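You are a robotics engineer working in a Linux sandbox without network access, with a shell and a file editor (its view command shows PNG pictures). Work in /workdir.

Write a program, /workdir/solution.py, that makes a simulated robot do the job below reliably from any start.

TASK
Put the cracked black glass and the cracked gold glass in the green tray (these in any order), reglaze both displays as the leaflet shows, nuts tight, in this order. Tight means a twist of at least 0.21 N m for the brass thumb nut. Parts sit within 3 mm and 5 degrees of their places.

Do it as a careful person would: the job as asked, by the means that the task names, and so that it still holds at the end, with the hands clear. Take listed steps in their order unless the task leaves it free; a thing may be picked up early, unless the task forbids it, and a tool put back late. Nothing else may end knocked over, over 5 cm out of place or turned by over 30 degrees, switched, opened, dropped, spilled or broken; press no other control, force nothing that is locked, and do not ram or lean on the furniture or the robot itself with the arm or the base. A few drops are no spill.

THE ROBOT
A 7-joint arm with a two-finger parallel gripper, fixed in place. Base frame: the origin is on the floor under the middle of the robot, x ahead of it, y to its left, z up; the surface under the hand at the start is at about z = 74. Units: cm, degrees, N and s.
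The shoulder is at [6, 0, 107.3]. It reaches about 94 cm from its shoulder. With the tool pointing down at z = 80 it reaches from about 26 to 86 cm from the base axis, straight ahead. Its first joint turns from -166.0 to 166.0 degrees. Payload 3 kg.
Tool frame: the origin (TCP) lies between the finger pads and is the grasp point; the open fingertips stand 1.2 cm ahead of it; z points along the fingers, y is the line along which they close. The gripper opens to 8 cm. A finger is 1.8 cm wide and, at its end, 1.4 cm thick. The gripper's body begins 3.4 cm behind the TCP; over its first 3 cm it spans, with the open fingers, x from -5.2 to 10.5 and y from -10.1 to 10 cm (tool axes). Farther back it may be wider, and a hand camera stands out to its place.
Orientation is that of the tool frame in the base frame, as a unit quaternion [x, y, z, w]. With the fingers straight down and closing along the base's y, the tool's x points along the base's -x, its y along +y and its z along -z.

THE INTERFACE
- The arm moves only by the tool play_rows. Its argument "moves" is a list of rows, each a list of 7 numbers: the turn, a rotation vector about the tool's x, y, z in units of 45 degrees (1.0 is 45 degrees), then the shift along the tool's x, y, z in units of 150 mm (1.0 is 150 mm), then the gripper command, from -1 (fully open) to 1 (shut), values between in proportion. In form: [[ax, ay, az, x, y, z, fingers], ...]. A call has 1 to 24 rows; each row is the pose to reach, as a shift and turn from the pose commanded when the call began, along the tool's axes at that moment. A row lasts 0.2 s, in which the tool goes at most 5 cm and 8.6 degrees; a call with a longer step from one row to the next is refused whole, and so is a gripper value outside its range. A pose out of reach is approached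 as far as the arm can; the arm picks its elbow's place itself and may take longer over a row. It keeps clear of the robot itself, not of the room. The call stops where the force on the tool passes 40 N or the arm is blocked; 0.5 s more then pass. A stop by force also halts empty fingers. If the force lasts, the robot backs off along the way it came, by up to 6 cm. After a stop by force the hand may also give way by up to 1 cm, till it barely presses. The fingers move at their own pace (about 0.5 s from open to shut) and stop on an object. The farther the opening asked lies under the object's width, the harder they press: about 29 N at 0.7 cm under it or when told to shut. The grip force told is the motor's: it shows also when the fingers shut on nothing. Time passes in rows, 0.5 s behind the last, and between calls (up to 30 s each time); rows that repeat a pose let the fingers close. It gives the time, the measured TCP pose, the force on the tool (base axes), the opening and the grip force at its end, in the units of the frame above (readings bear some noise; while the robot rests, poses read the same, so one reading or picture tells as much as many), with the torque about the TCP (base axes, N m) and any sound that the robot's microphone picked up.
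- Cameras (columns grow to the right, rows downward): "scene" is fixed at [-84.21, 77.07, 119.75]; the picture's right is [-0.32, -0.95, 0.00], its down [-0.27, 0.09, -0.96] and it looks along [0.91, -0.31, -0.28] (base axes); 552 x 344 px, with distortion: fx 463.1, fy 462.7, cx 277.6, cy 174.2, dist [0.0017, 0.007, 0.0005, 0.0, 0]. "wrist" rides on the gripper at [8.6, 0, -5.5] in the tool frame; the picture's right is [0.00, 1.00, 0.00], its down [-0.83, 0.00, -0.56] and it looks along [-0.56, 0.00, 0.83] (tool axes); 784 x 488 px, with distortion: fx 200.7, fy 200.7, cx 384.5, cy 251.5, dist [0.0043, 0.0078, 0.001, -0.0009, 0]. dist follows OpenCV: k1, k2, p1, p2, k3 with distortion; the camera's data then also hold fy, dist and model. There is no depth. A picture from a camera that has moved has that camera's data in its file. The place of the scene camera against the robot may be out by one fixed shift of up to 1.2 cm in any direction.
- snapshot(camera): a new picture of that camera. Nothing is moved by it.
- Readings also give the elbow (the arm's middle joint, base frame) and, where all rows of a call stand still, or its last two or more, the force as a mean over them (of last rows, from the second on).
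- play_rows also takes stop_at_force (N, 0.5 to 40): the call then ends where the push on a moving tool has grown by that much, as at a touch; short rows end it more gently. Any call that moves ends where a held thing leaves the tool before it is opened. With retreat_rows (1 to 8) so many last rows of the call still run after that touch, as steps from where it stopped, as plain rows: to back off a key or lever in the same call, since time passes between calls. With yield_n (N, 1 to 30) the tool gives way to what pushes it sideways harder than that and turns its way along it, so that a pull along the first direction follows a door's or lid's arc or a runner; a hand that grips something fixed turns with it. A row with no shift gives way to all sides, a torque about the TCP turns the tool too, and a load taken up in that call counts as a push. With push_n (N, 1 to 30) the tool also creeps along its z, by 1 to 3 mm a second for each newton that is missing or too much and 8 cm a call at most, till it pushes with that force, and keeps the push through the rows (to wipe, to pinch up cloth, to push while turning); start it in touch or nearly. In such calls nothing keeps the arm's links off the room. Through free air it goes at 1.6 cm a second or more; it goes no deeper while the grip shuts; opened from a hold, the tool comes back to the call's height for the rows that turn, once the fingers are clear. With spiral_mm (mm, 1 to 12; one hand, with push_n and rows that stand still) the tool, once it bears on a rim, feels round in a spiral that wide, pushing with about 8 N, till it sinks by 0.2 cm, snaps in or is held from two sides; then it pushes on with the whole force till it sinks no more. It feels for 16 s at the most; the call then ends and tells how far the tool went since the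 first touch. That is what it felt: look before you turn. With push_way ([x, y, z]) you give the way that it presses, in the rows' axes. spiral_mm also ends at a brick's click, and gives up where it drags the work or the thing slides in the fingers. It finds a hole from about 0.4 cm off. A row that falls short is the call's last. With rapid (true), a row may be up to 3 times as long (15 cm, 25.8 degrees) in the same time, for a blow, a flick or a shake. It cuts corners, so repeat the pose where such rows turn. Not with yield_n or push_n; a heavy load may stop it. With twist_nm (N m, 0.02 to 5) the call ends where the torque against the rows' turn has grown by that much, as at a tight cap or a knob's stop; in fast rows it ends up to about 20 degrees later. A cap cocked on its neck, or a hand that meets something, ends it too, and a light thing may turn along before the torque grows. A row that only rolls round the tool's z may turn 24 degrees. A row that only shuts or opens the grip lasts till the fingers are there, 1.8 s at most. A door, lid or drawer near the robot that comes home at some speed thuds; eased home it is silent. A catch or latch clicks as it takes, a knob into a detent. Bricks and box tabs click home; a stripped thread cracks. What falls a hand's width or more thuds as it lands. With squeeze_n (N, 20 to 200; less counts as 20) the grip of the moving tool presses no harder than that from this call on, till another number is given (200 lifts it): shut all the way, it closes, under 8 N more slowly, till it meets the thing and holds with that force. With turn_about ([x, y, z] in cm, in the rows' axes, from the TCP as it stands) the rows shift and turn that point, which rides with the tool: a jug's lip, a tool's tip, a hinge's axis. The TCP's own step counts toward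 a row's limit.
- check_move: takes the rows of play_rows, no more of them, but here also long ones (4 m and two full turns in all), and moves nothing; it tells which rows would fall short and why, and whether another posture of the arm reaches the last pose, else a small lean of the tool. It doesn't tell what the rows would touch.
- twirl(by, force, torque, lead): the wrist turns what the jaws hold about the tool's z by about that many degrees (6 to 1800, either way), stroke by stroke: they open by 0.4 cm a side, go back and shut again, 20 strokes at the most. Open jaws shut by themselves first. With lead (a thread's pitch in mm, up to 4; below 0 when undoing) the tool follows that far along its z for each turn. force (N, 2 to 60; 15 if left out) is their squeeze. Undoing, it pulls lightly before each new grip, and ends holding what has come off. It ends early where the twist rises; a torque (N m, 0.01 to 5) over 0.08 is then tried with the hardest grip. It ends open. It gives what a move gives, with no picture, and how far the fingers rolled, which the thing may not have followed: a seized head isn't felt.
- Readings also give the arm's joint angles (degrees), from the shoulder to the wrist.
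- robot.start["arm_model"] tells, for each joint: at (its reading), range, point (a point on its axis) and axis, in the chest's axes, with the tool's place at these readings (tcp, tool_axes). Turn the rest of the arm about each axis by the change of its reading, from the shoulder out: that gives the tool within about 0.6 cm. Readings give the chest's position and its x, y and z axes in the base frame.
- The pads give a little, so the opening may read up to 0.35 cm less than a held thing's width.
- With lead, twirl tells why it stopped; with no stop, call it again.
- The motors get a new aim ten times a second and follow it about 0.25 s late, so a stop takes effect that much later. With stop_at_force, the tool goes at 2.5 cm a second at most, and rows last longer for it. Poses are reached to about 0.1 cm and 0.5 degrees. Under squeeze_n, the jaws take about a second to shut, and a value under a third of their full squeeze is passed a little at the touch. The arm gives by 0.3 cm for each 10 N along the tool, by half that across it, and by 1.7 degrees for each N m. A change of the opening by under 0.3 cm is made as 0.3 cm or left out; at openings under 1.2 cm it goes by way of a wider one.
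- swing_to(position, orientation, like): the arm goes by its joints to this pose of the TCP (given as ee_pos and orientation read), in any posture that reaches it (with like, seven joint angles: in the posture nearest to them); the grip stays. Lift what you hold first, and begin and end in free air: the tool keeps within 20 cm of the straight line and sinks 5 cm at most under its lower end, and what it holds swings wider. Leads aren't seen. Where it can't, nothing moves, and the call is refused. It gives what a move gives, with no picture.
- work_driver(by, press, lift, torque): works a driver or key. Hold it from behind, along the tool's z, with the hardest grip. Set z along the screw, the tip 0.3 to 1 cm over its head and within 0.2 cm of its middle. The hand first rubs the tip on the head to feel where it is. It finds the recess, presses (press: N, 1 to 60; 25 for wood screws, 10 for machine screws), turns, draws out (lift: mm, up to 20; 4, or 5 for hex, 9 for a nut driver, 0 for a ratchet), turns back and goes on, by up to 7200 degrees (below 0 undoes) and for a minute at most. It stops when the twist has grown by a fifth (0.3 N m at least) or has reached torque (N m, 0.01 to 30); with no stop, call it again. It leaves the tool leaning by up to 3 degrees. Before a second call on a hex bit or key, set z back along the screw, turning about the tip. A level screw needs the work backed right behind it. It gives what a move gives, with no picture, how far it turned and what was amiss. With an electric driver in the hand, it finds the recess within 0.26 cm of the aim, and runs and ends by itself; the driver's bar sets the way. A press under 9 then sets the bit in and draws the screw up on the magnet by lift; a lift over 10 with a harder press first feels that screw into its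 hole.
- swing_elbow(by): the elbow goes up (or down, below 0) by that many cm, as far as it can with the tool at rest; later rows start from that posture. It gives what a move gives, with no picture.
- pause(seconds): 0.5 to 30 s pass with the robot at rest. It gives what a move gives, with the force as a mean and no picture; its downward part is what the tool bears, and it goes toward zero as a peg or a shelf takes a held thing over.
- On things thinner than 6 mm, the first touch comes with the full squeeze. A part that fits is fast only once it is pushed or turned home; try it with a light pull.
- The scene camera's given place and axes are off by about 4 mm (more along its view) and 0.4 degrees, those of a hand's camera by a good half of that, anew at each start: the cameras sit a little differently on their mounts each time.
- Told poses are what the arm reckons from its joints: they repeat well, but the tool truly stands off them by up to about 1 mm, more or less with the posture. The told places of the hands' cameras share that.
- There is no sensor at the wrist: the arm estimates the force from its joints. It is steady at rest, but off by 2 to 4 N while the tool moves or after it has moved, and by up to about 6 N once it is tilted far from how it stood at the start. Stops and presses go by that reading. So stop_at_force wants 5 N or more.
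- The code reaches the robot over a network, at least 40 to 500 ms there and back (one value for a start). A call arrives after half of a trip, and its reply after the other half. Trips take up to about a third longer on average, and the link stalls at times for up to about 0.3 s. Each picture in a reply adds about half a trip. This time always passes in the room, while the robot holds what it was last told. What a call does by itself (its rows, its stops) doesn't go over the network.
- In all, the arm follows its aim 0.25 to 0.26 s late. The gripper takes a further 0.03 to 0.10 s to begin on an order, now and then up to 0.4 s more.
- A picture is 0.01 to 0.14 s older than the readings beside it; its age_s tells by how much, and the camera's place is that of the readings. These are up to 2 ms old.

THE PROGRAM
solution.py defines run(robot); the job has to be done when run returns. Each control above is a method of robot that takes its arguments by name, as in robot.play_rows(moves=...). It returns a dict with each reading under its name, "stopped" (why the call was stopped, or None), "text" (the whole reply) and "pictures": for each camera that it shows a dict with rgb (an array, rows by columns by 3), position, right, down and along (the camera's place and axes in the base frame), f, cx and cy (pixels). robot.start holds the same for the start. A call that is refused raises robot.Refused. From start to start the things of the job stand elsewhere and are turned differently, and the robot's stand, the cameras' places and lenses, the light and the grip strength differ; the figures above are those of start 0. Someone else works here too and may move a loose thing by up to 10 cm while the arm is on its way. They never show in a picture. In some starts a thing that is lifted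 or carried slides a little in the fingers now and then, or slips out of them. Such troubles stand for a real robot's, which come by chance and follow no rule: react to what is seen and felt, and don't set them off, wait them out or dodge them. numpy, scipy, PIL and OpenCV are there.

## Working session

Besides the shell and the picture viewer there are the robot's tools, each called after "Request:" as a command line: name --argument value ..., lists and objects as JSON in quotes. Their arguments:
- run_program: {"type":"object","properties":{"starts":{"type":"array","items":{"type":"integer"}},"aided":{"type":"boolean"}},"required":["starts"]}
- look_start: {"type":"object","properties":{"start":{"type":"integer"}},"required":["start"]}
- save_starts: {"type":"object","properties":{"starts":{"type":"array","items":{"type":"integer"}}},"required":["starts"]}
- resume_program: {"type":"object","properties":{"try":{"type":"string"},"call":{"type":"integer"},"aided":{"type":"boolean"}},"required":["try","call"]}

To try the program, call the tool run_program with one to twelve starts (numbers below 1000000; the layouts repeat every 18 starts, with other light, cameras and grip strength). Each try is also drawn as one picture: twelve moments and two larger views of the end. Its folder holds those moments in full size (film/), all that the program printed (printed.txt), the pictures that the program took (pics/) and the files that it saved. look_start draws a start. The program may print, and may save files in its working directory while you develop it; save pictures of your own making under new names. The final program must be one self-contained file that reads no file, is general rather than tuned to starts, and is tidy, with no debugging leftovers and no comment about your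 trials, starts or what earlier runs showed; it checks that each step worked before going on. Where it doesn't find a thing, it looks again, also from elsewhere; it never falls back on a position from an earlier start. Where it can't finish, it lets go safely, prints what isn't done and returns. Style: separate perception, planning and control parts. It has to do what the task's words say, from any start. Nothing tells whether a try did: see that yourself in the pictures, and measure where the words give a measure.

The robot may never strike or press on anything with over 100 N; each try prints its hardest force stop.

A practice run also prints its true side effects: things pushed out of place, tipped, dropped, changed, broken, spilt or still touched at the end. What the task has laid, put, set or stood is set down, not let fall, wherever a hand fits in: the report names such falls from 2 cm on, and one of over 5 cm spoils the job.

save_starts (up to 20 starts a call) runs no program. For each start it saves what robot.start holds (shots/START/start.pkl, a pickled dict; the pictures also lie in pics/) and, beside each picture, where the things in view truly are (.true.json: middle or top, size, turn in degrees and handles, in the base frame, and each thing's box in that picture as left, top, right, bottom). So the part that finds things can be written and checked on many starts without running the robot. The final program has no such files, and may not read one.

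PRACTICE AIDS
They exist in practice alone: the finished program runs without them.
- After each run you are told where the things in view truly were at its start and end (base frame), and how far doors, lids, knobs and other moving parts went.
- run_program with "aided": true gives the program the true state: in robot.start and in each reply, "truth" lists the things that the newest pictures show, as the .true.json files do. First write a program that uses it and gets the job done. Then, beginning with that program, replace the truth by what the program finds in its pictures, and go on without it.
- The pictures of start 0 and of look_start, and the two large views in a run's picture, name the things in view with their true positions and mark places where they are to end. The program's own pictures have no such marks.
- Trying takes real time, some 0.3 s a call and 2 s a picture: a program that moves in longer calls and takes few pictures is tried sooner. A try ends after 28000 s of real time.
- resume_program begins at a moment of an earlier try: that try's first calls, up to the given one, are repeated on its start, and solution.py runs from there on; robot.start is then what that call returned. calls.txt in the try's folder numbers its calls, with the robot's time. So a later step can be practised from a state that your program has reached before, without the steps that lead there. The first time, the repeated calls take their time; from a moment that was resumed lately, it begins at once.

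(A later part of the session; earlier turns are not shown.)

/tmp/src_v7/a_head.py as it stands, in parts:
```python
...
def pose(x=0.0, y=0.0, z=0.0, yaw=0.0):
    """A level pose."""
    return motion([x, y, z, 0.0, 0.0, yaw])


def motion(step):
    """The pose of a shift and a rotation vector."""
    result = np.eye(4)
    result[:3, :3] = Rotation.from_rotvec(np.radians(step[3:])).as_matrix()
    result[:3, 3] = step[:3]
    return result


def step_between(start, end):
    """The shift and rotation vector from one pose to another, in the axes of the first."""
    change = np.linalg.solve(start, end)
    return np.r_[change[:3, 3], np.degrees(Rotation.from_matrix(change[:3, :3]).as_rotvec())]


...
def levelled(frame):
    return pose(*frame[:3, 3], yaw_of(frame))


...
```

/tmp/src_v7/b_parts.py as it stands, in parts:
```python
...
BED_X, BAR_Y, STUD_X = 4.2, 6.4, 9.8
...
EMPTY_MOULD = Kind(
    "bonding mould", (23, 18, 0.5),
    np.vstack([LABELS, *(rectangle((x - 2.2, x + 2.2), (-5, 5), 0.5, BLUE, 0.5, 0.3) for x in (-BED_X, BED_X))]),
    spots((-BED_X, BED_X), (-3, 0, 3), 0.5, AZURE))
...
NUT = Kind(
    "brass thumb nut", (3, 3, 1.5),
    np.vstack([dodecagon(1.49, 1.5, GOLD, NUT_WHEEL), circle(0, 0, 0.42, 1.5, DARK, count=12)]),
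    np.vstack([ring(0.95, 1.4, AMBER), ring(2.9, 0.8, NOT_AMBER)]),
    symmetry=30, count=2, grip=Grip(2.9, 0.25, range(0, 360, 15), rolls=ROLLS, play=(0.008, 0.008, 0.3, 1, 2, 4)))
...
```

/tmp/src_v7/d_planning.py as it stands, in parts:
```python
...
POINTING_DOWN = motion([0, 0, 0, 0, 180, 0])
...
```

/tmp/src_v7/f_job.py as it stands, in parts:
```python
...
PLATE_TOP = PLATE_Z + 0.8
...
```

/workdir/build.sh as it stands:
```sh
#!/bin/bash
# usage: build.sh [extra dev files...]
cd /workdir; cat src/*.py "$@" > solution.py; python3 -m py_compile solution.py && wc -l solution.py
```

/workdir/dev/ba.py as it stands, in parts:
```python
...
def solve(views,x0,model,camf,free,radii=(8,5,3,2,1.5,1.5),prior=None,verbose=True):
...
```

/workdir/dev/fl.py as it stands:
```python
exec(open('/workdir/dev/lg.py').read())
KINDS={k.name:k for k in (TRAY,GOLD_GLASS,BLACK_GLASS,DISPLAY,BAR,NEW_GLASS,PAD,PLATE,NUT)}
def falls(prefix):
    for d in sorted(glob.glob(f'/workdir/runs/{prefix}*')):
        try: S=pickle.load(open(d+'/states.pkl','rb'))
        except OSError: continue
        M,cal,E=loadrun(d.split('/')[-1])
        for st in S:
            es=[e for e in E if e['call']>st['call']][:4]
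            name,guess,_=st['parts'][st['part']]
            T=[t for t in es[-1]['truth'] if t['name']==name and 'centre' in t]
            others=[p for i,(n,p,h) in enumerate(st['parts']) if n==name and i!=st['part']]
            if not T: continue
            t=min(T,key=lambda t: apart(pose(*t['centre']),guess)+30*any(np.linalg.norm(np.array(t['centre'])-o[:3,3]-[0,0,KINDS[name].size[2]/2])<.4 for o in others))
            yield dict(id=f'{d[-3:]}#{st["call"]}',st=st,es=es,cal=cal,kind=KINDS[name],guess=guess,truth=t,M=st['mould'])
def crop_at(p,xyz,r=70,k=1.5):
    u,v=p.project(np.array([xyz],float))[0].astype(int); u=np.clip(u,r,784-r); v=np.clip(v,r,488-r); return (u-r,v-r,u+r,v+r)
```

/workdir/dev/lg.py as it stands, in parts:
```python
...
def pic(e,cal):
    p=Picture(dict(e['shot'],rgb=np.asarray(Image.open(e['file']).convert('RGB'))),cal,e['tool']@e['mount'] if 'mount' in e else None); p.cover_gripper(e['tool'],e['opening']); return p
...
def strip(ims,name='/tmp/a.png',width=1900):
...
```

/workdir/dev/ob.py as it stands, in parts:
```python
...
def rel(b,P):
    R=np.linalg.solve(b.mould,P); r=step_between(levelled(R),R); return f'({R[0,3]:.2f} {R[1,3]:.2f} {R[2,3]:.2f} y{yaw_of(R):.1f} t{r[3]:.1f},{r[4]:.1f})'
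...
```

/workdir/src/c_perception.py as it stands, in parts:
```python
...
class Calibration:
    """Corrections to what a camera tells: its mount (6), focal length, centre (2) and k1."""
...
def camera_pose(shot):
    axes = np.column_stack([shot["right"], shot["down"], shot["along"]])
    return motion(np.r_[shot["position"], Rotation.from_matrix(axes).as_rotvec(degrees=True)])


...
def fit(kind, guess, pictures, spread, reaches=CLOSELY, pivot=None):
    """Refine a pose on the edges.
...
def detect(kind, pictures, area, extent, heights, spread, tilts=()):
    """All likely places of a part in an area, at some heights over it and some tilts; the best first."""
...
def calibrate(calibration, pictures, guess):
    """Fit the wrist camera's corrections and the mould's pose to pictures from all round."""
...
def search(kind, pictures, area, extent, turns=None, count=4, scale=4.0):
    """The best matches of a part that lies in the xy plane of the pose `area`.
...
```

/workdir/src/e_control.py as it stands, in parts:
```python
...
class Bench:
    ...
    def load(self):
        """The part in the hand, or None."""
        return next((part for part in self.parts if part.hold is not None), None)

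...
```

View /workdir/runs/068_start710/film.png

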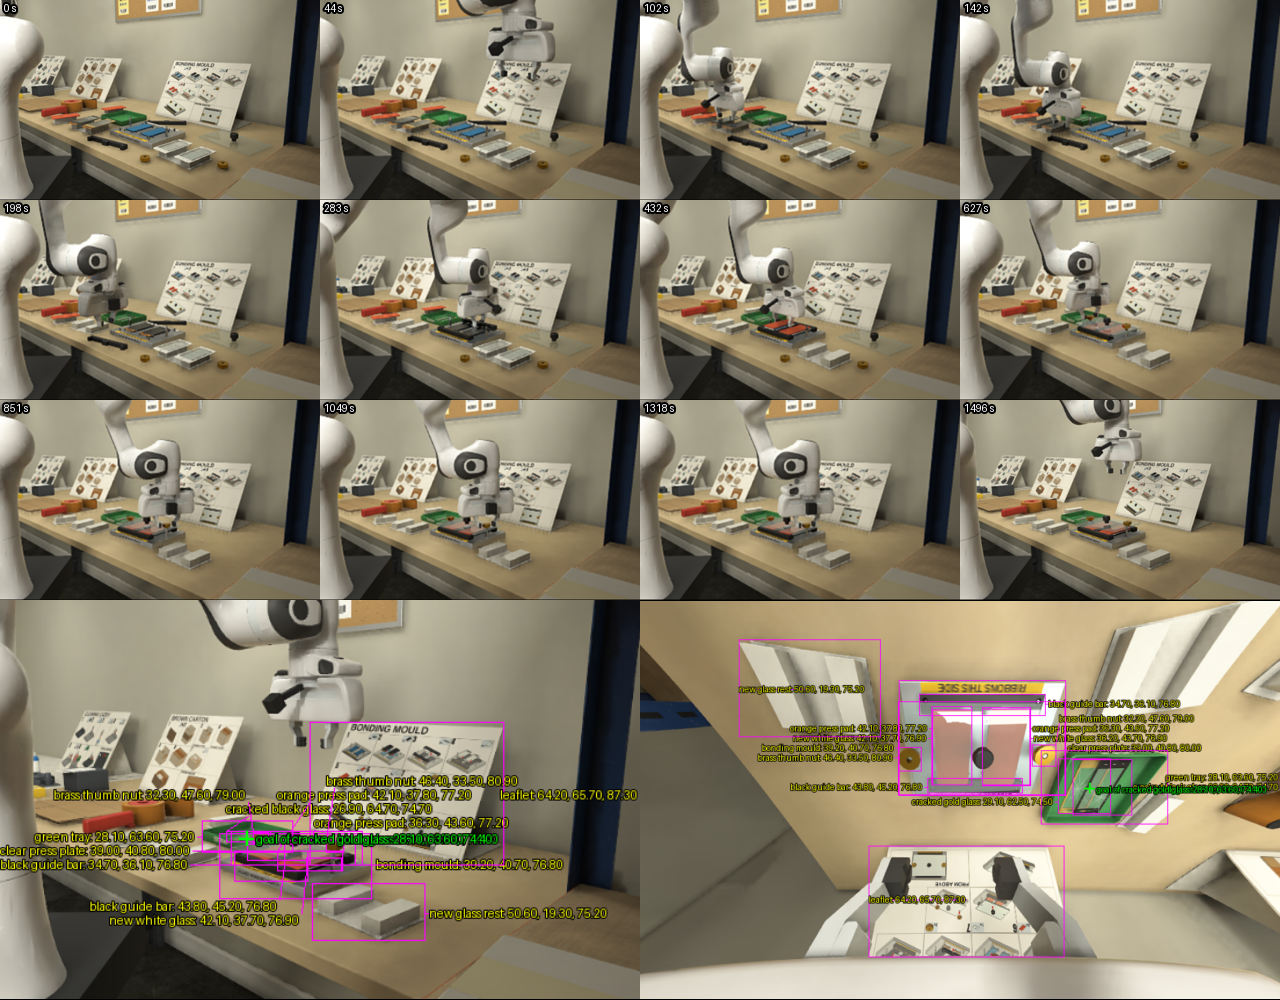

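View /workdir/runs/068_start711/film.png

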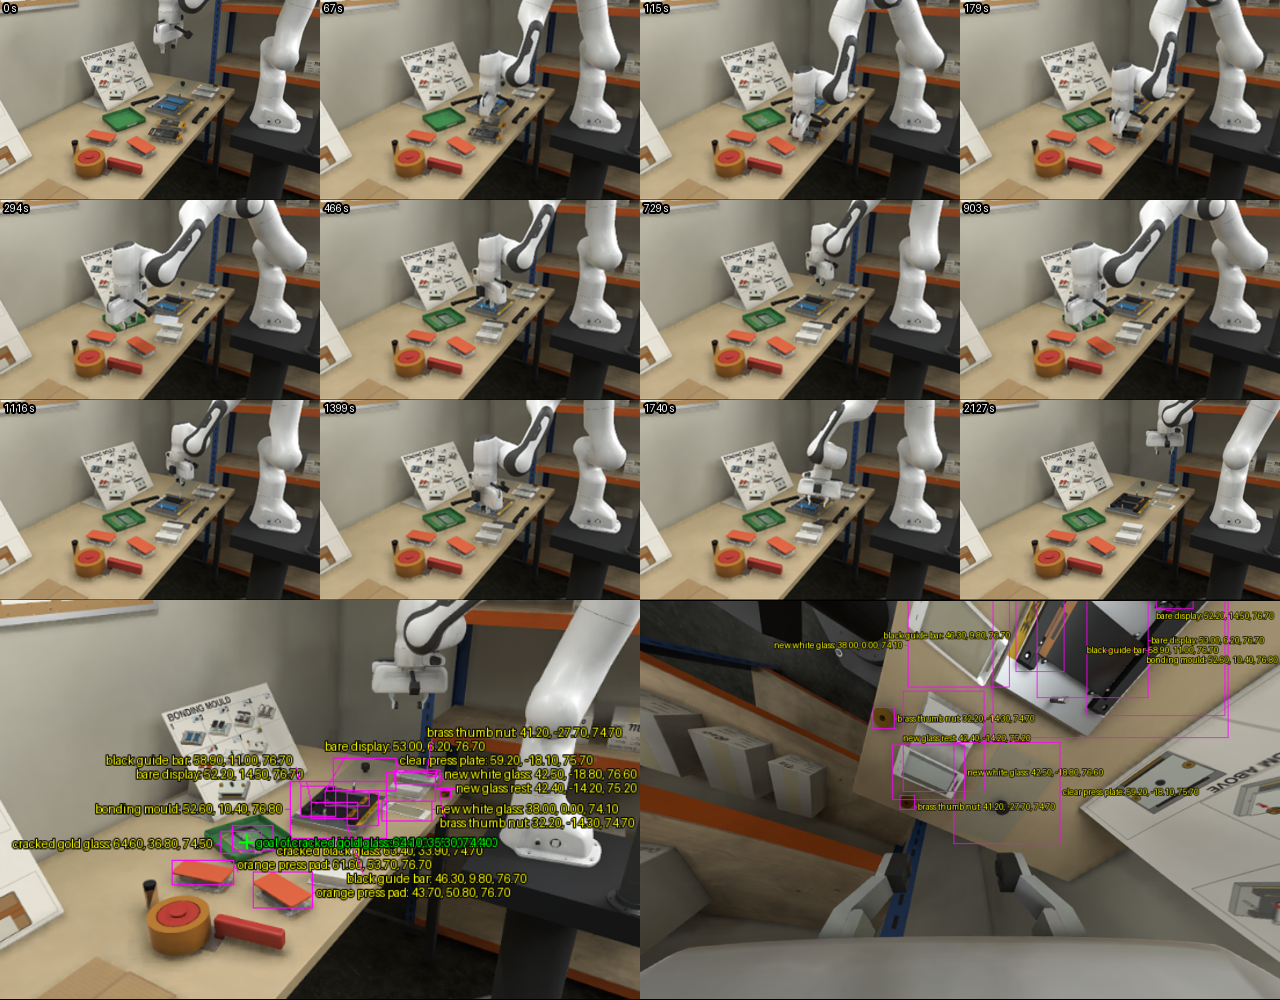

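```bash
cd /workdir && ./build.sh dev/trace.py
```

```text
1946 solution.py
```

Request:
run_program --starts '[703,710,711]'

```text
start 703: the program ran to its end; ended at 1363 s after 544 calls; force stops 0; side effects: none; picture: runs/070_start703/film.png
truly, at the start (base frame, cm): cracked black glass middle [9.9, 62.6, 76.8], turned -45.0 degrees; scrap top [28.7, 66.5, 74.4], turned -133.0 degrees; cracked gold glass middle [16.4, 56.1, 76.8], turned -45.0 degrees; bare display middle [8.8, 61.4, 76.6], turned -45.0 degrees; new white glass middle [47.6, 29.9, 76.6], turned -46.0 degrees; orange press pad middle [0.5, 68.1, 76.7], turned -51.0 degrees; black guide bar middle [52.3, 57.9, 74.7], turned 118.0 degrees; bare display middle [15.3, 55.0, 76.6], turned -45.0 degrees; new white glass middle [53.9, 23.3, 76.6], turned -46.0 degrees; orange press pad middle [19.1, 83.8, 76.7], turned -35.0 degrees; black guide bar middle [25.6, 36.9, 74.7], turned 133.0 degrees; clear press plate middle [67.1, 36.1, 75.7], turned -25.0 degrees; brass thumb nut middle [51.0, 9.9, 74.7], turned 57.0 degrees; brass thumb nut middle [57.2, 12.9, 74.7], turned 116.0 degrees; display rest middle [12.0, 58.2, 75.2], turned -45.0 degrees; bonding mould middle [39.2, 47.8, 76.8], turned -45.0 degrees
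truly, at the end (base frame, cm): cracked black glass middle [27.7, 65.4, 74.7], turned 47.0 degrees; scrap top [28.7, 66.5, 74.4], turned -133.0 degrees; cracked gold glass middle [29.8, 67.6, 74.5], turned 47.0 degrees; new white glass middle [36.2, 50.7, 76.9], turned -44.0 degrees; orange press pad middle [36.2, 50.7, 77.2], turned -44.0 degrees; black guide bar middle [43.6, 52.3, 76.7], turned -45.0 degrees; new white glass middle [42.1, 44.8, 76.9], turned -45.0 degrees; orange press pad middle [42.1, 44.8, 77.2], turned 135.0 degrees; black guide bar middle [34.7, 43.2, 76.7], turned 135.0 degrees; clear press plate middle [39.1, 47.7, 79.2], turned -45.0 degrees; brass thumb nut middle [32.1, 54.7, 79.0], turned 100.0 degrees; brass thumb nut middle [46.1, 40.9, 79.0], turned -127.0 degrees; bonding mould middle [39.1, 47.8, 76.8], turned -45.0 degrees; new glass rest middle [50.8, 26.6, 75.2], turned -46.0 degrees; green tray middle [28.7, 66.5, 75.2], turned -133.0 degrees; leaflet middle [63.1, 72.6, 87.3], turned -46.0 degrees
Both displays are reglazed and the nuts are tight.

start 710: the program ran to its end; ended at 1157 s after 601 calls; force stops 0; side effects: none; picture: runs/070_start710/film.png
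truly, at the start (base frame, cm): cracked black glass middle [12.9, 54.8, 76.8], turned -39.0 degrees; scrap top [28.1, 63.6, 74.4], turned -45.0 degrees; cracked gold glass middle [20.0, 49.0, 76.8], turned -39.0 degrees; bare display middle [11.9, 53.6, 76.6], turned -39.0 degrees; new white glass middle [47.6, 22.8, 76.6], turned -49.0 degrees; orange press pad middle [2.0, 61.7, 76.7], turned -60.0 degrees; black guide bar middle [47.6, 56.6, 74.7], turned 176.0 degrees; bare display middle [19.0, 47.7, 76.6], turned -39.0 degrees; new white glass middle [53.6, 15.8, 76.6], turned -49.0 degrees; orange press pad middle [21.7, 77.9, 76.7], turned -54.0 degrees; black guide bar middle [25.3, 31.7, 74.7], turned -36.0 degrees; clear press plate middle [69.9, 32.2, 75.7], turned -55.0 degrees; brass thumb nut middle [60.6, 12.0, 74.7], turned -22.0 degrees; brass thumb nut middle [38.8, 17.2, 74.7], turned -44.0 degrees; press pad rest middle [2.0, 61.7, 75.2], turned -60.0 degrees; display rest middle [15.5, 50.6, 75.2], turned -39.0 degrees
truly, at the end (base frame, cm): cracked black glass middle [26.9, 64.7, 74.7], turned -45.0 degrees; scrap top [28.1, 63.6, 74.4], turned -45.0 degrees; cracked gold glass middle [29.1, 62.6, 74.5], turned -45.0 degrees; new white glass middle [36.2, 43.7, 76.9], turned -45.0 degrees; orange press pad middle [36.2, 43.7, 77.2], turned -45.0 degrees; black guide bar middle [43.7, 45.2, 76.7], turned -45.0 degrees; new white glass middle [42.1, 37.7, 76.9], turned -45.0 degrees; orange press pad middle [42.1, 37.7, 77.2], turned 135.0 degrees; black guide bar middle [34.7, 36.2, 76.7], turned 135.0 degrees; clear press plate middle [39.1, 40.7, 79.2], turned -45.0 degrees; brass thumb nut middle [46.1, 33.8, 79.0], turned 45.0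 degrees; brass thumb nut middle [32.2, 47.7, 79.0], turned -42.0 degrees; bonding mould middle [39.1, 40.7, 76.8], turned -45.0 degrees; new glass rest middle [50.6, 19.3, 75.2], turned -49.0 degrees; leaflet middle [64.2, 65.7, 87.3], turned -45.0 degrees; display rest middle [15.5, 50.6, 75.2], turned -39.0 degrees
Both displays are reglazed and the nuts are tight.

start 711: the program ran to its end; ended at 1203 s after 588 calls; force stops 0; side effects: none; picture: runs/070_start711/film.png
truly, at the start (base frame, cm): cracked black glass middle [40.0, 39.3, 76.8], turned -76.0 degrees; scrap top [64.1, 35.3, 74.4], turned -112.0 degrees; cracked gold glass middle [42.1, 30.3, 76.8], turned -76.0 degrees; bare display middle [38.4, 38.9, 76.6], turned -76.0 degrees; new white glass middle [42.2, -9.6, 76.6], turned -88.0 degrees; orange press pad middle [43.7, 50.8, 76.7], turned -105.0 degrees; black guide bar middle [67.2, 11.9, 74.7], turned -116.0 degrees; bare display middle [40.6, 30.0, 76.6], turned -76.0 degrees; new white glass middle [42.6, -18.8, 76.6], turned -88.0 degrees; orange press pad middle [61.6, 53.7, 76.7], turned -79.0 degrees; black guide bar middle [34.3, 12.1, 74.7], turned -88.0 degrees; clear press plate middle [59.2, -18.1, 75.7], turned 96.0 degrees; brass thumb nut middle [41.2, -27.7, 74.7], turned 131.0 degrees; brass thumb nut middle [32.2, -14.3, 74.7], turned 80.0 degrees; bonding mould middle [51.5, 11.1, 76.8], turned -90.0 degrees; display rest middle [39.5, 34.4, 75.2], turned -76.0 degrees
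truly, at the end (base frame, cm): cracked black glass middle [63.5, 34.0, 74.7], turned -113.0 degrees; scrap top [64.1, 35.3, 74.4], turned -112.0 degrees; cracked gold glass middle [64.6, 36.7, 74.5], turned -113.0 degrees; new white glass middle [51.5, 15.2, 76.9], turned -90.0 degrees; orange press pad middle [51.4, 6.9, 77.2], turned -90.0 degrees; black guide bar middle [58.0, 11.1, 76.7], turned -90.0 degrees; new white glass middle [51.5, 6.9, 76.9], turned -90.0 degrees; orange press pad middle [51.4, 15.3, 77.2], turned 90.0 degrees; black guide bar middle [45.1, 11.1, 76.7], turned 90.0 degrees; clear press plate middle [51.6, 11.1, 79.2], turned 90.0 degrees; brass thumb nut middle [51.5, 1.3, 79.0], turned -141.0 degrees; brass thumb nut middle [51.5, 20.9, 79.0], turned -148.0 degrees; bonding mould middle [51.5, 11.1, 76.8], turned -90.0 degrees; display rest middle [39.5, 34.4, 75.2], turned -76.0 degrees; green tray middle [64.1, 35.3, 75.2], turned -112.0 degrees; press pad rest middle [43.7, 50.8, 75.2], turned -105.0 degrees
Both displays are reglazed and the nuts are tight.
```

```bash
cd /workdir && cat >> dev/lg.py <<'EOF'
_loadrun=loadrun
def loadrun(run):
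    d=glob.glob(f'/workdir/runs/{run}*')[0]
    if glob.glob(d+'/log.pkl'): return _loadrun(run)
    mount=motion([8.6,0,-5.5,0,0,0]); mount[:3,:3]=np.array([[0,1,0],[-.8272,0,-.5619],[-.5619,0,.8272]]).T; mount=motion(step_between(np.eye(4),mount)); E=[]
    for f in sorted(glob.glob(d+'/pics/*_wrist.png'),key=lambda f:int(f.split('/')[-1].split('_')[0]))[1:]:
        shot=json.load(open(f[:-3]+'json')); E.append(dict(call=int(f.split('/')[-1].split('_')[0]),file=f,shot=shot,mount=mount,tool=camera_pose(shot)@np.linalg.inv(mount),opening=7.,truth=[]))
    c=f'/tmp/cal_{d.split("/")[-1]}.pkl'
    if not glob.glob(c):
        cal=Calibration(); g=search(EMPTY_MOULD,[pic(E[1],cal)],pose(30,0,76),(55,80),count=1,scale=2.)[0][1]
        g=levelled(detect(EMPTY_MOULD,[pic(E[1],cal)],g,(10,10),(0,-3,3),(1,1,1,.01,.01,3))[0].pose)
        s=calibrate(cal,[pic(e,cal) for e in E[2:11]],g); print('cal support',s.support); pickle.dump((s.pose,cal.values),open(c,'wb'))
    cal=Calibration(); M,cal.values=pickle.load(open(c,'rb')); return M,cal,E
def sheet(E,crop=(140,0,640,400),k=.6,name='/tmp/a.png',width=1900):
    ims=[]
    for e in E:
        im=np.asarray(Image.open(e['file']).convert('RGB'))[crop[1]:crop[3],crop[0]:crop[2]]; im=cv2.resize(im,None,fx=k,fy=k,interpolation=cv2.INTER_AREA if k<1 else cv2.INTER_CUBIC).copy()
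        cv2.putText(im,str(e['call']),(3,16),0,.55,(255,0,255),2); ims.append(im)
    strip(ims,name,width)
EOF
cat > /tmp/v.py <<'EOF'
exec(open('/workdir/dev/ob.py').read())
M,cal,E=loadrun('068_start710')
class b: mould=M
calls=[l.split() for l in open('/workdir/runs/068_start710/calls.txt')]
for e in E:
    if e['call']>280: print(e['call'],calls[e['call']-1][1],rel(b,e['tool']@POINTING_DOWN))
print([(c[0],c[1]) for c in calls if c[3]=='twirl'])
EOF
python3 /tmp/v.py
```

```text
cal support 0.8914584069769778
285 428.9 (-39.05 11.95 5.25 y-99.4 t0.0,-0.1)
290 433.3 (-38.99 11.83 1.15 y-99.4 t0.0,-0.1)
297 441.9 (4.20 2.19 4.08 y90.1 t-0.0,-0.2)
298 443.2 (4.20 2.19 4.08 y90.1 t-0.0,-0.2)
300 446.4 (4.19 2.18 2.55 y89.6 t-0.4,-0.5)
305 456.8 (4.18 2.15 2.26 y89.7 t-0.2,-0.2)
308 462.3 (4.23 2.09 6.22 y89.7 t-0.2,-0.2)
311 464.3 (-40.62 -9.40 5.18 y75.0 t-0.1,0.3)
318 477.2 (-40.60 -9.39 1.10 y75.3 t0.1,-0.2)
323 481.9 (-4.18 2.12 4.06 y89.9 t0.3,-0.1)
324 485.0 (-4.18 2.12 4.06 y89.9 t0.3,-0.1)
326 487.5 (-4.25 2.09 2.56 y90.4 t-0.1,-0.3)
329 492.4 (-4.25 2.06 2.25 y90.4 t-0.1,-0.3)
332 497.8 (-4.25 2.03 6.28 y90.4 t-0.1,-0.3)
335 505.4 (27.53 15.16 4.17 y50.4 t-0.1,0.1)
337 505.8 (27.86 15.78 4.19 y50.5 t-0.1,0.1)
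345 515.3 (27.90 15.74 0.64 y50.4 t-0.1,0.1)
349 520.1 (0.04 0.12 8.34 y59.9 t-0.1,0.1)
350 521.8 (0.04 0.12 8.33 y59.9 t-0.1,0.1)
352 526.4 (0.05 0.16 6.66 y60.3 t-0.1,0.1)
357 533.8 (-0.06 0.10 4.16 y60.3 t0.0,-0.3)
360 539.2 (0.04 0.05 8.15 y60.3 t0.1,0.1)
363 545.5 (-3.96 1.11 12.89 y90.1 t0.0,0.0)
365 547.2 (4.02 1.03 12.97 y90.0 t0.0,0.0)
368 550.7 (16.36 -16.86 2.93 y83.5 t-0.0,-0.1)
374 557.5 (16.41 -16.83 -0.62 y83.0 t0.0,0.2)
379 563.4 (-9.86 0.01 7.14 y121.4 t0.1,0.2)
380 567.7 (-9.86 0.01 7.15 y121.4 t0.1,0.2)
382 569.2 (-9.80 -0.05 5.44 y122.3 t-0.1,-1.1)
387 627.1 (-9.78 -0.05 4.65 y123.3 t-0.5,-1.7)
390 635.7 (-9.75 -0.14 8.63 y122.7 t-0.5,-1.7)
392 636.9 (-3.99 1.05 12.94 y90.1 t0.1,-0.1)
394 640.4 (4.05 1.04 12.88 y90.1 t0.1,-0.1)
397 694.5 (35.40 -5.18 2.89 y-3.1 t-0.2,0.1)
403 706.4 (35.53 -5.25 -0.61 y-3.5 t-0.1,0.1)
407 728.7 (9.76 0.06 7.00 y106.2 t-0.1,0.2)
408 729.9 (9.77 0.05 7.01 y106.2 t-0.1,0.2)
410 733.0 (9.77 0.06 5.30 y106.6 t-0.2,-0.7)
415 781.3 (9.77 0.06 4.53 y106.6 t0.1,-3.5)
418 785.4 (9.79 -0.05 8.48 y106.7 t0.1,-3.5)
422 792.0 (-3.94 1.08 12.95 y89.8 t-0.3,0.1)
424 793.9 (4.03 1.09 12.97 y90.0 t-0.2,0.1)
427 798.6 (-9.83 0.06 6.59 y176.2 t0.2,-0.1)
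438 921.7 (-9.81 0.02 6.62 y176.1 t0.1,-0.0)
449 990.8 (-9.85 0.02 6.63 y176.0 t0.3,0.1)
458 1055.9 (-9.83 -0.02 6.66 y176.0 t-0.0,-0.1)
467 1117.2 (-3.98 1.08 12.97 y90.1 t0.1,0.1)
469 1124.6 (4.05 1.07 13.00 y90.1 t0.0,0.1)
472 1127.6 (9.83 0.07 6.63 y155.2 t0.0,0.2)
483 1195.5 (9.83 0.05 6.61 y155.1 t0.1,-0.0)
492 1262.5 (9.76 0.05 6.56 y155.2 t0.2,-0.3)
503 1331.5 (9.75 0.07 6.57 y155.0 t0.2,-0.1)
514 1356.0 (9.83 0.05 6.57 y155.0 t0.3,-0.2)
525 1373.2 (9.79 0.04 6.58 y154.9 t-0.0,0.1)
536 1400.8 (9.75 0.03 6.57 y154.9 t0.2,-0.2)
547 1415.6 (9.74 0.05 6.56 y154.8 t-0.1,0.2)
558 1430.9 (9.82 0.03 6.64 y154.9 t-0.2,-0.1)
568 1454.4 (9.80 0.05 6.62 y155.2 t0.1,-0.3)
575 1463.1 (-3.94 1.05 12.88 y90.2 t0.0,0.1)
577 1465.0 (4.00 0.99 12.95 y90.0 t0.1,-0.2)
580 1470.0 (-9.81 0.04 6.59 y176.3 t-0.1,-0.0)
590 1480.6 (-9.83 0.01 6.63 y175.9 t0.2,0.1)Traceback (most recent call last):
  File "/tmp/v.py", line 6, in <module>
    if e['call']>280: print(e['call'],calls[e['call']-1][1],rel(b,e['tool']@POINTING_DOWN))
                                      ~~~~~^^^^^^^^^^^^^
IndexError: list index out of range
```

```bash
cd /workdir && cat > /tmp/v.py <<'EOF'
exec(open('/workdir/dev/ob.py').read())
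M,cal,E=loadrun('068_start710')
sheet([e for e in E if e['call'] in (352,357,360,363,365,382,387,390,392,394,410,415,418,422,424,427,472,503,575,577)],(170,40,600,360),.88)
EOF
python3 /tmp/v.py; sed -n 350,362p runs/068_start710/calls.txt | tr '\n' ';';  sed -n 382,390p runs/068_start710/calls.txt | tr '\n' ';'; sed -n 410,418p runs/068_start710/calls.txt | tr '\n' ';'
```

```text
350 521.8 s play_rows;351 521.9 s snapshot;352 526.4 s play_rows;353 528.8 s play_rows;354 528.9 s snapshot;355 530.6 s play_rows;356 532.2 s play_rows;357 533.8 s play_rows;358 537.6 s play_rows;359 537.7 s snapshot;360 539.2 s play_rows;361 540.4 s play_rows;362 545.4 s play_rows;382 569.2 s snapshot;383 571.0 s play_rows;384 572.6 s play_rows;385 574.2 s play_rows;386 575.6 s play_rows;387 627.1 s twirl;388 628.3 s play_rows;389 633.7 s play_rows;390 635.7 s play_rows;410 733.0 s snapshot;411 734.9 s play_rows;412 736.4 s play_rows;413 738.0 s play_rows;414 739.4 s play_rows;415 781.3 s twirl;416 782.5 s play_rows;417 785.3 s play_rows;418 785.4 s snapshot;
```

View /tmp/a.png

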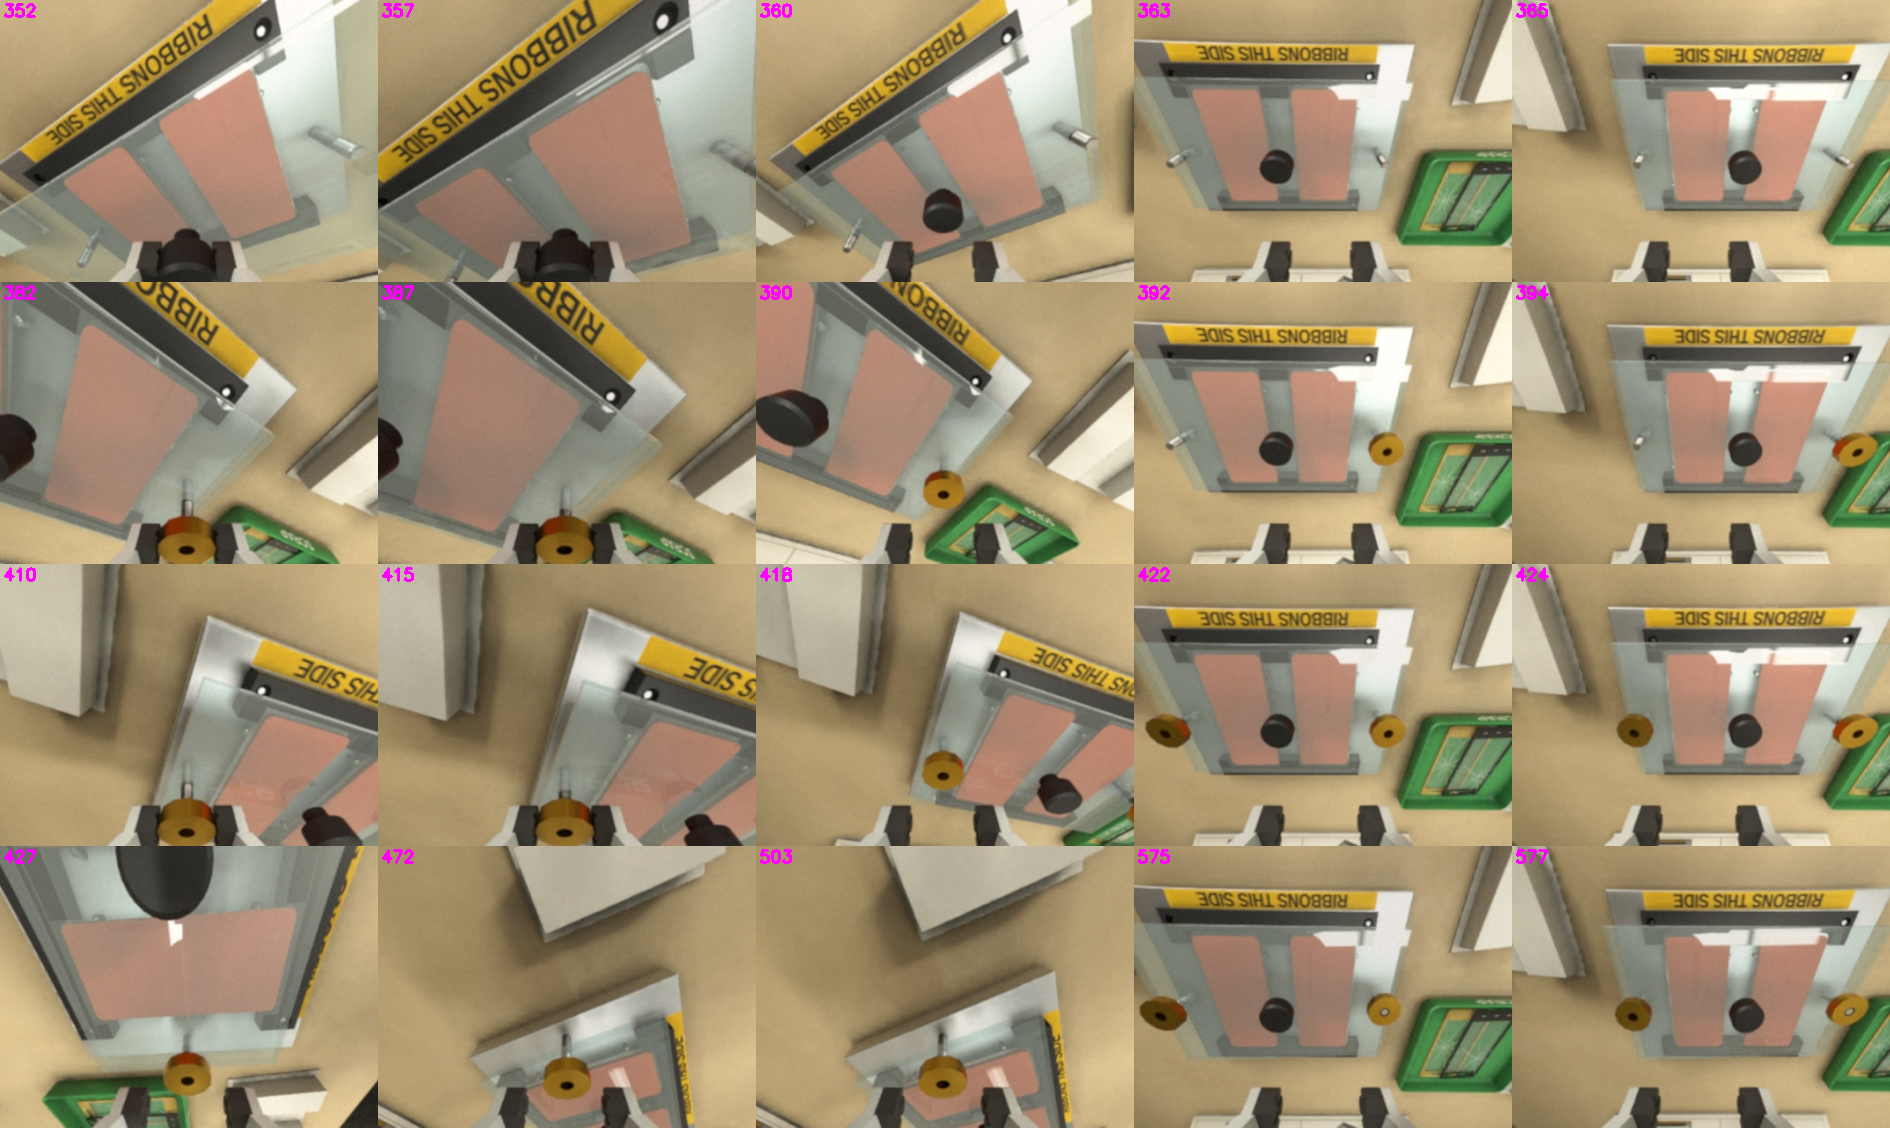

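```bash
cd /workdir && cat > /tmp/v.py <<'EOF'
exec(open('/workdir/dev/ob.py').read())
M,cal,E=loadrun('068_start710')
class b: mould=M
es=[e for e in E if e['call']>=410 and abs(np.linalg.solve(M,e['tool'])[0,3])>9]
sheet(es,(300,190,470,360),1.85)
for e in es:
    T=np.linalg.solve(M,e['tool']); stud=M@pose(np.sign(T[0,3])*STUD_X); e['opening']=4.3; p=pic(e,cal)
    s=max((fit(NUT,stud@pose(z=z,yaw=y),[p],(.3,.3,.5,4,4,8)) for z in np.arange(PLATE_TOP,5,.3) for y in (0,15)),key=lambda s:s.merit)
    print(e['call'],rel(b,e['tool']@POINTING_DOWN),rel(b,s.pose),round(s.merit,2))
EOF
python3 /tmp/v.py; awk '$4!="play_rows"&&$1>375{printf "%s:%s:%s ",$1,$2,substr($4,1,4)}' runs/068_start710/calls.txt; grep -A14 -n "thumb nut at" runs/070_start710/trace.txt | cut -c1-170 | tail -22; grep -E "gap|twirl" runs/070_start710/trace.txt | cut -c1-170 | head -24
```

```text
410 (9.77 0.06 5.30 y106.6 t-0.2,-0.7) (9.72 0.24 3.80 y-1.1 t1.0,0.5) 0.97
415 (9.77 0.06 4.53 y106.6 t0.1,-3.5) (9.72 0.24 3.04 y-0.7 t1.1,0.8) 0.88
418 (9.79 -0.05 8.48 y106.7 t0.1,-3.5) (9.73 0.17 2.85 y-1.7 t-0.9,-0.2) 1.0
427 (-9.83 0.06 6.59 y176.2 t0.2,-0.1) (-9.95 0.03 2.89 y20.9 t-0.3,-0.5) 0.96
438 (-9.81 0.02 6.62 y176.1 t0.1,-0.0) (-10.01 -0.01 2.52 y-3.3 t-1.0,-0.4) 0.94
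449 (-9.85 0.02 6.63 y176.0 t0.3,0.1) (-10.00 -0.02 2.19 y18.2 t-1.5,0.5) 0.89
458 (-9.83 -0.02 6.66 y176.0 t-0.0,-0.1) (-9.98 -0.03 2.12 y-3.0 t-2.1,-1.5) 0.83
472 (9.83 0.07 6.63 y155.2 t0.0,0.2) (9.64 0.07 3.18 y-2.6 t-0.4,-3.7) 1.0
483 (9.83 0.05 6.61 y155.1 t0.1,-0.0) (9.73 0.14 3.15 y1.8 t-0.4,-3.9) 1.0
492 (9.76 0.05 6.56 y155.2 t0.2,-0.3) (9.70 0.09 3.14 y1.8 t-0.8,-3.6) 1.0
503 (9.75 0.07 6.57 y155.0 t0.2,-0.1) (9.71 0.12 3.13 y2.5 t-0.6,-3.7) 1.0
514 (9.83 0.05 6.57 y155.0 t0.3,-0.2) (9.74 0.07 3.13 y2.3 t-0.8,-3.7) 1.0
525 (9.79 0.04 6.58 y154.9 t-0.0,0.1) (9.72 0.07 3.13 y3.1 t-0.6,-3.5) 1.0
536 (9.75 0.03 6.57 y154.9 t0.2,-0.2) (9.71 0.04 3.11 y3.0 t-0.4,-3.3) 1.0
547 (9.74 0.05 6.56 y154.8 t-0.1,0.2) (9.72 0.05 3.13 y1.7 t-0.6,-3.5) 1.0
558 (9.82 0.03 6.64 y154.9 t-0.2,-0.1) (9.71 0.08 3.14 y2.2 t-0.4,-3.6) 1.0
568 (9.80 0.05 6.62 y155.2 t0.1,-0.3) (9.71 0.04 3.12 y2.8 t-0.5,-3.3) 1.0
580 (-9.81 0.04 6.59 y176.3 t-0.1,-0.0) (-9.89 -0.03 2.10 y10.5 t-1.4,-0.7) 0.83
590 (-9.83 0.01 6.63 y175.9 t0.2,0.1) (-9.90 -0.02 2.09 y14.8 t-0.9,-1.0) 0.78
618 (9.75 0.02 6.64 y154.9 t0.0,-0.0) (9.58 0.03 4.14 y1.8 t-0.7,-6.3) 1.0
627 (9.73 0.03 6.56 y155.0 t-0.2,0.2) (10.07 0.14 3.93 y2.9 t-0.9,-5.1) 1.0
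640 (9.71 0.03 6.60 y155.0 t0.1,-0.0) (10.08 0.10 3.94 y2.3 t-0.4,-5.3) 1.0
652 (9.77 0.03 6.56 y155.0 t0.1,-0.2) (10.08 0.12 3.96 y2.1 t-0.7,-5.5) 1.0
377:561.6:snap 379:563.4:snap 382:569.2:snap 387:627.1:twir 392:636.9:snap 397:694.5:twir 402:704.5:snap 407:728.7:twir 410:733.0:snap 415:781.3:twir 418:785.4:snap 420:787.1:snap 423:792.2:snap 428:850.6:twir 433:860.4:snap 436:915.1:twir 441:925.0:snap 446:982.2:twir 451:992.0:snap 456:1049.3:twir 461:1058.9:snap 466:1116.0:twir 471:1125.9:snap 476:1182.3:twir 481:1192.2:snap 486:1251.0:twir 491:1260.8:snap 496:1318.1:twir 501:1327.9:snap 506:1342.0:twir 511:1350.9:snap 518:1362.3:snap 520:1364.0:snap 523:1369.7:snap 528:1385.6:twir 532:1393.5:snap 555:1425.4:snap 557:1427.2:snap 560:1432.2:snap 565:1446.6:twir 569:1454.5:snap 571:1458.3:snap 573:1460.0:snap 576:1463.3:snap 578:1465.1:snap 581:1470.1:snap 583:1473.9:snap 585:1475.7:snap 588:1478.8:snap 590:1480.6:snap 593:1485.7:snap 595:1489.5:snap 597:1491.3:snap 112-  #321 measure_hold (-9.80 -0.01 5.67 y59.4 t-0.7,0.2) m0.82 moved 0.02/0.9 hold[-0.03 -0.    1.53]
113-  #324 measure_hold (-9.72 -0.05 3.98 y60.2 t-1.2,0.5) m0.81 moved 0.03/1.3 hold[-0.   -0.01  1.55]
114-  #329 measure_hold (-9.77 0.01 3.20 y60.4 t-0.7,0.2) m0.88 moved 0.02/1.0 hold[ 0.02 -0.01  1.54]
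115-  #332 check        (-9.88 0.15 2.84 y59.5 t-1.1,0.2) m0.94 moved 0.36/0.9
116-  locate bonding mould
117-  #336 locate       (-0.00 0.01 -0.03 y0.1 t0.1,0.0) m0.75 moved 0.03/0.2
118-   same
119:brass thumb nut at (35.40 -5.19 -2.00 y12.0 t0.0,0.0) t=514.4 #336
120-  #339 refresh      (35.42 -5.20 -2.01 y11.0 t0.0,0.0) m0.83 moved 0.03/1.0
121-  #339 refresh_x    (35.88 -5.23 -1.99 y11.6 t0.0,-0.0) m0.55 moved 0.48/0.4
122-  grasp h-15 [ 0.   -0.    0.25] lean 0 open 4.3
123-  #345 refresh      (35.43 -5.20 -2.03 y9.7 t0.0,0.0) m0.84 moved 0.03/1.2
124-  #345 refresh_x    (35.89 -5.19 -2.00 y10.3 t-0.0,-0.0) m0.40 moved 0.46/0.7
125-  #349 measure_hold (9.85 0.08 5.66 y119.4 t0.7,1.0) m0.73 moved 0.02/0.9 hold[ 0.   -0.    1.45]
126-  #352 measure_hold (9.83 0.04 3.99 y120.2 t0.1,0.5) m0.76 moved 0.01/0.5 hold[0.01 0.   1.45]
127-  #357 measure_hold (9.77 -0.01 3.19 y119.5 t0.0,0.3) m0.76 moved 0.01/0.5 hold[0.02 0.   1.45]
128-  #360 check        (9.75 0.14 2.85 y119.0 t0.5,1.2) m1.00 moved 0.34/1.1
129-  locate bonding mould
130-  #365 locate       (-0.03 -0.01 0.01 y0.1 t0.0,0.0) m0.73 moved 0.03/0.1
131-   same
132-  #372 gap 0.74 (-9.81 -0.00 2.99 y17.3 t-0.0,-0.1)
133-  #373 twirl 900 rolled 900.0 strokes 6 z80.43 q7 98.9 t621.0 
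  #372 gap 0.74 (-9.81 -0.00 2.99 y17.3 t-0.0,-0.1)
  #373 twirl 900 rolled 900.0 strokes 6 z80.43 q7 98.9 t621.0 
  #381 gap 0.45 (-9.81 0.00 2.70 y16.4 t-0.0,-0.1)
  #382 twirl 900 rolled 900.0 strokes 6 z80.07 q7 99.1 t686.6 
  #391 gap 0.07 (-9.80 -0.01 2.32 y15.3 t0.0,-0.0)
  #403 gap 0.73 (9.79 -0.01 2.98 y18.4 t-0.0,-0.1)
  #404 twirl 900 rolled 900.0 strokes 6 z80.36 q7 97.9 t774.3 
  #413 gap 0.42 (9.79 -0.01 2.67 y10.7 t-0.0,-0.1)
  #414 twirl 900 rolled 900.0 strokes 6 z80.07 q7 96.9 t842.0 
  #422 gap 0.07 (9.79 -0.02 2.32 y13.1 t0.1,-0.1)
  #429 gap 0.07 (9.79 -0.02 2.32 y13.5 t0.1,-0.1)
  #430 twirl 150 rolled 150.0 strokes 2 z79.96 q7 72.1 t874.1 
  #436 gap 0.02 (9.79 -0.02 2.27 y12.1 t0.1,-0.1)
  #464 gap 0.11 (-9.80 -0.01 2.36 y-2.6 t0.0,-0.0)
  #465 twirl 150 rolled 150.0 strokes 2 z80.02 q7 75.5 t932.2 
  #473 gap 0.04 (-9.80 -0.01 2.29 y-1.4 t0.0,-0.0)
  #501 gap 0.00 (9.79 -0.02 2.25 y0.2 t0.1,-0.1)
  #502 twirl 150 rolled 150.0 strokes 2 z79.9 q7 70.3 t992.2 
  #510 gap -0.04 (9.79 -0.02 2.21 y-0.7 t0.1,-0.1)
  #538 gap 0.04 (-9.80 -0.01 2.29 y-3.1 t0.0,-0.0)
  #539 twirl 150 rolled 150.0 strokes 2 z79.94 q7 74.4 t1053.4 
  #547 gap 0.03 (-9.80 -0.01 2.28 y-1.5 t0.0,-0.0)
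  #575 gap 0.04 (9.79 -0.00 2.29 y-1.3 t0.0,-0.1)
  #576 twirl 150 rolled 21.0 strokes 2 z79.98 q7 -46.2 t1119.3 the twist at the wrist rose to the torque asked for
```

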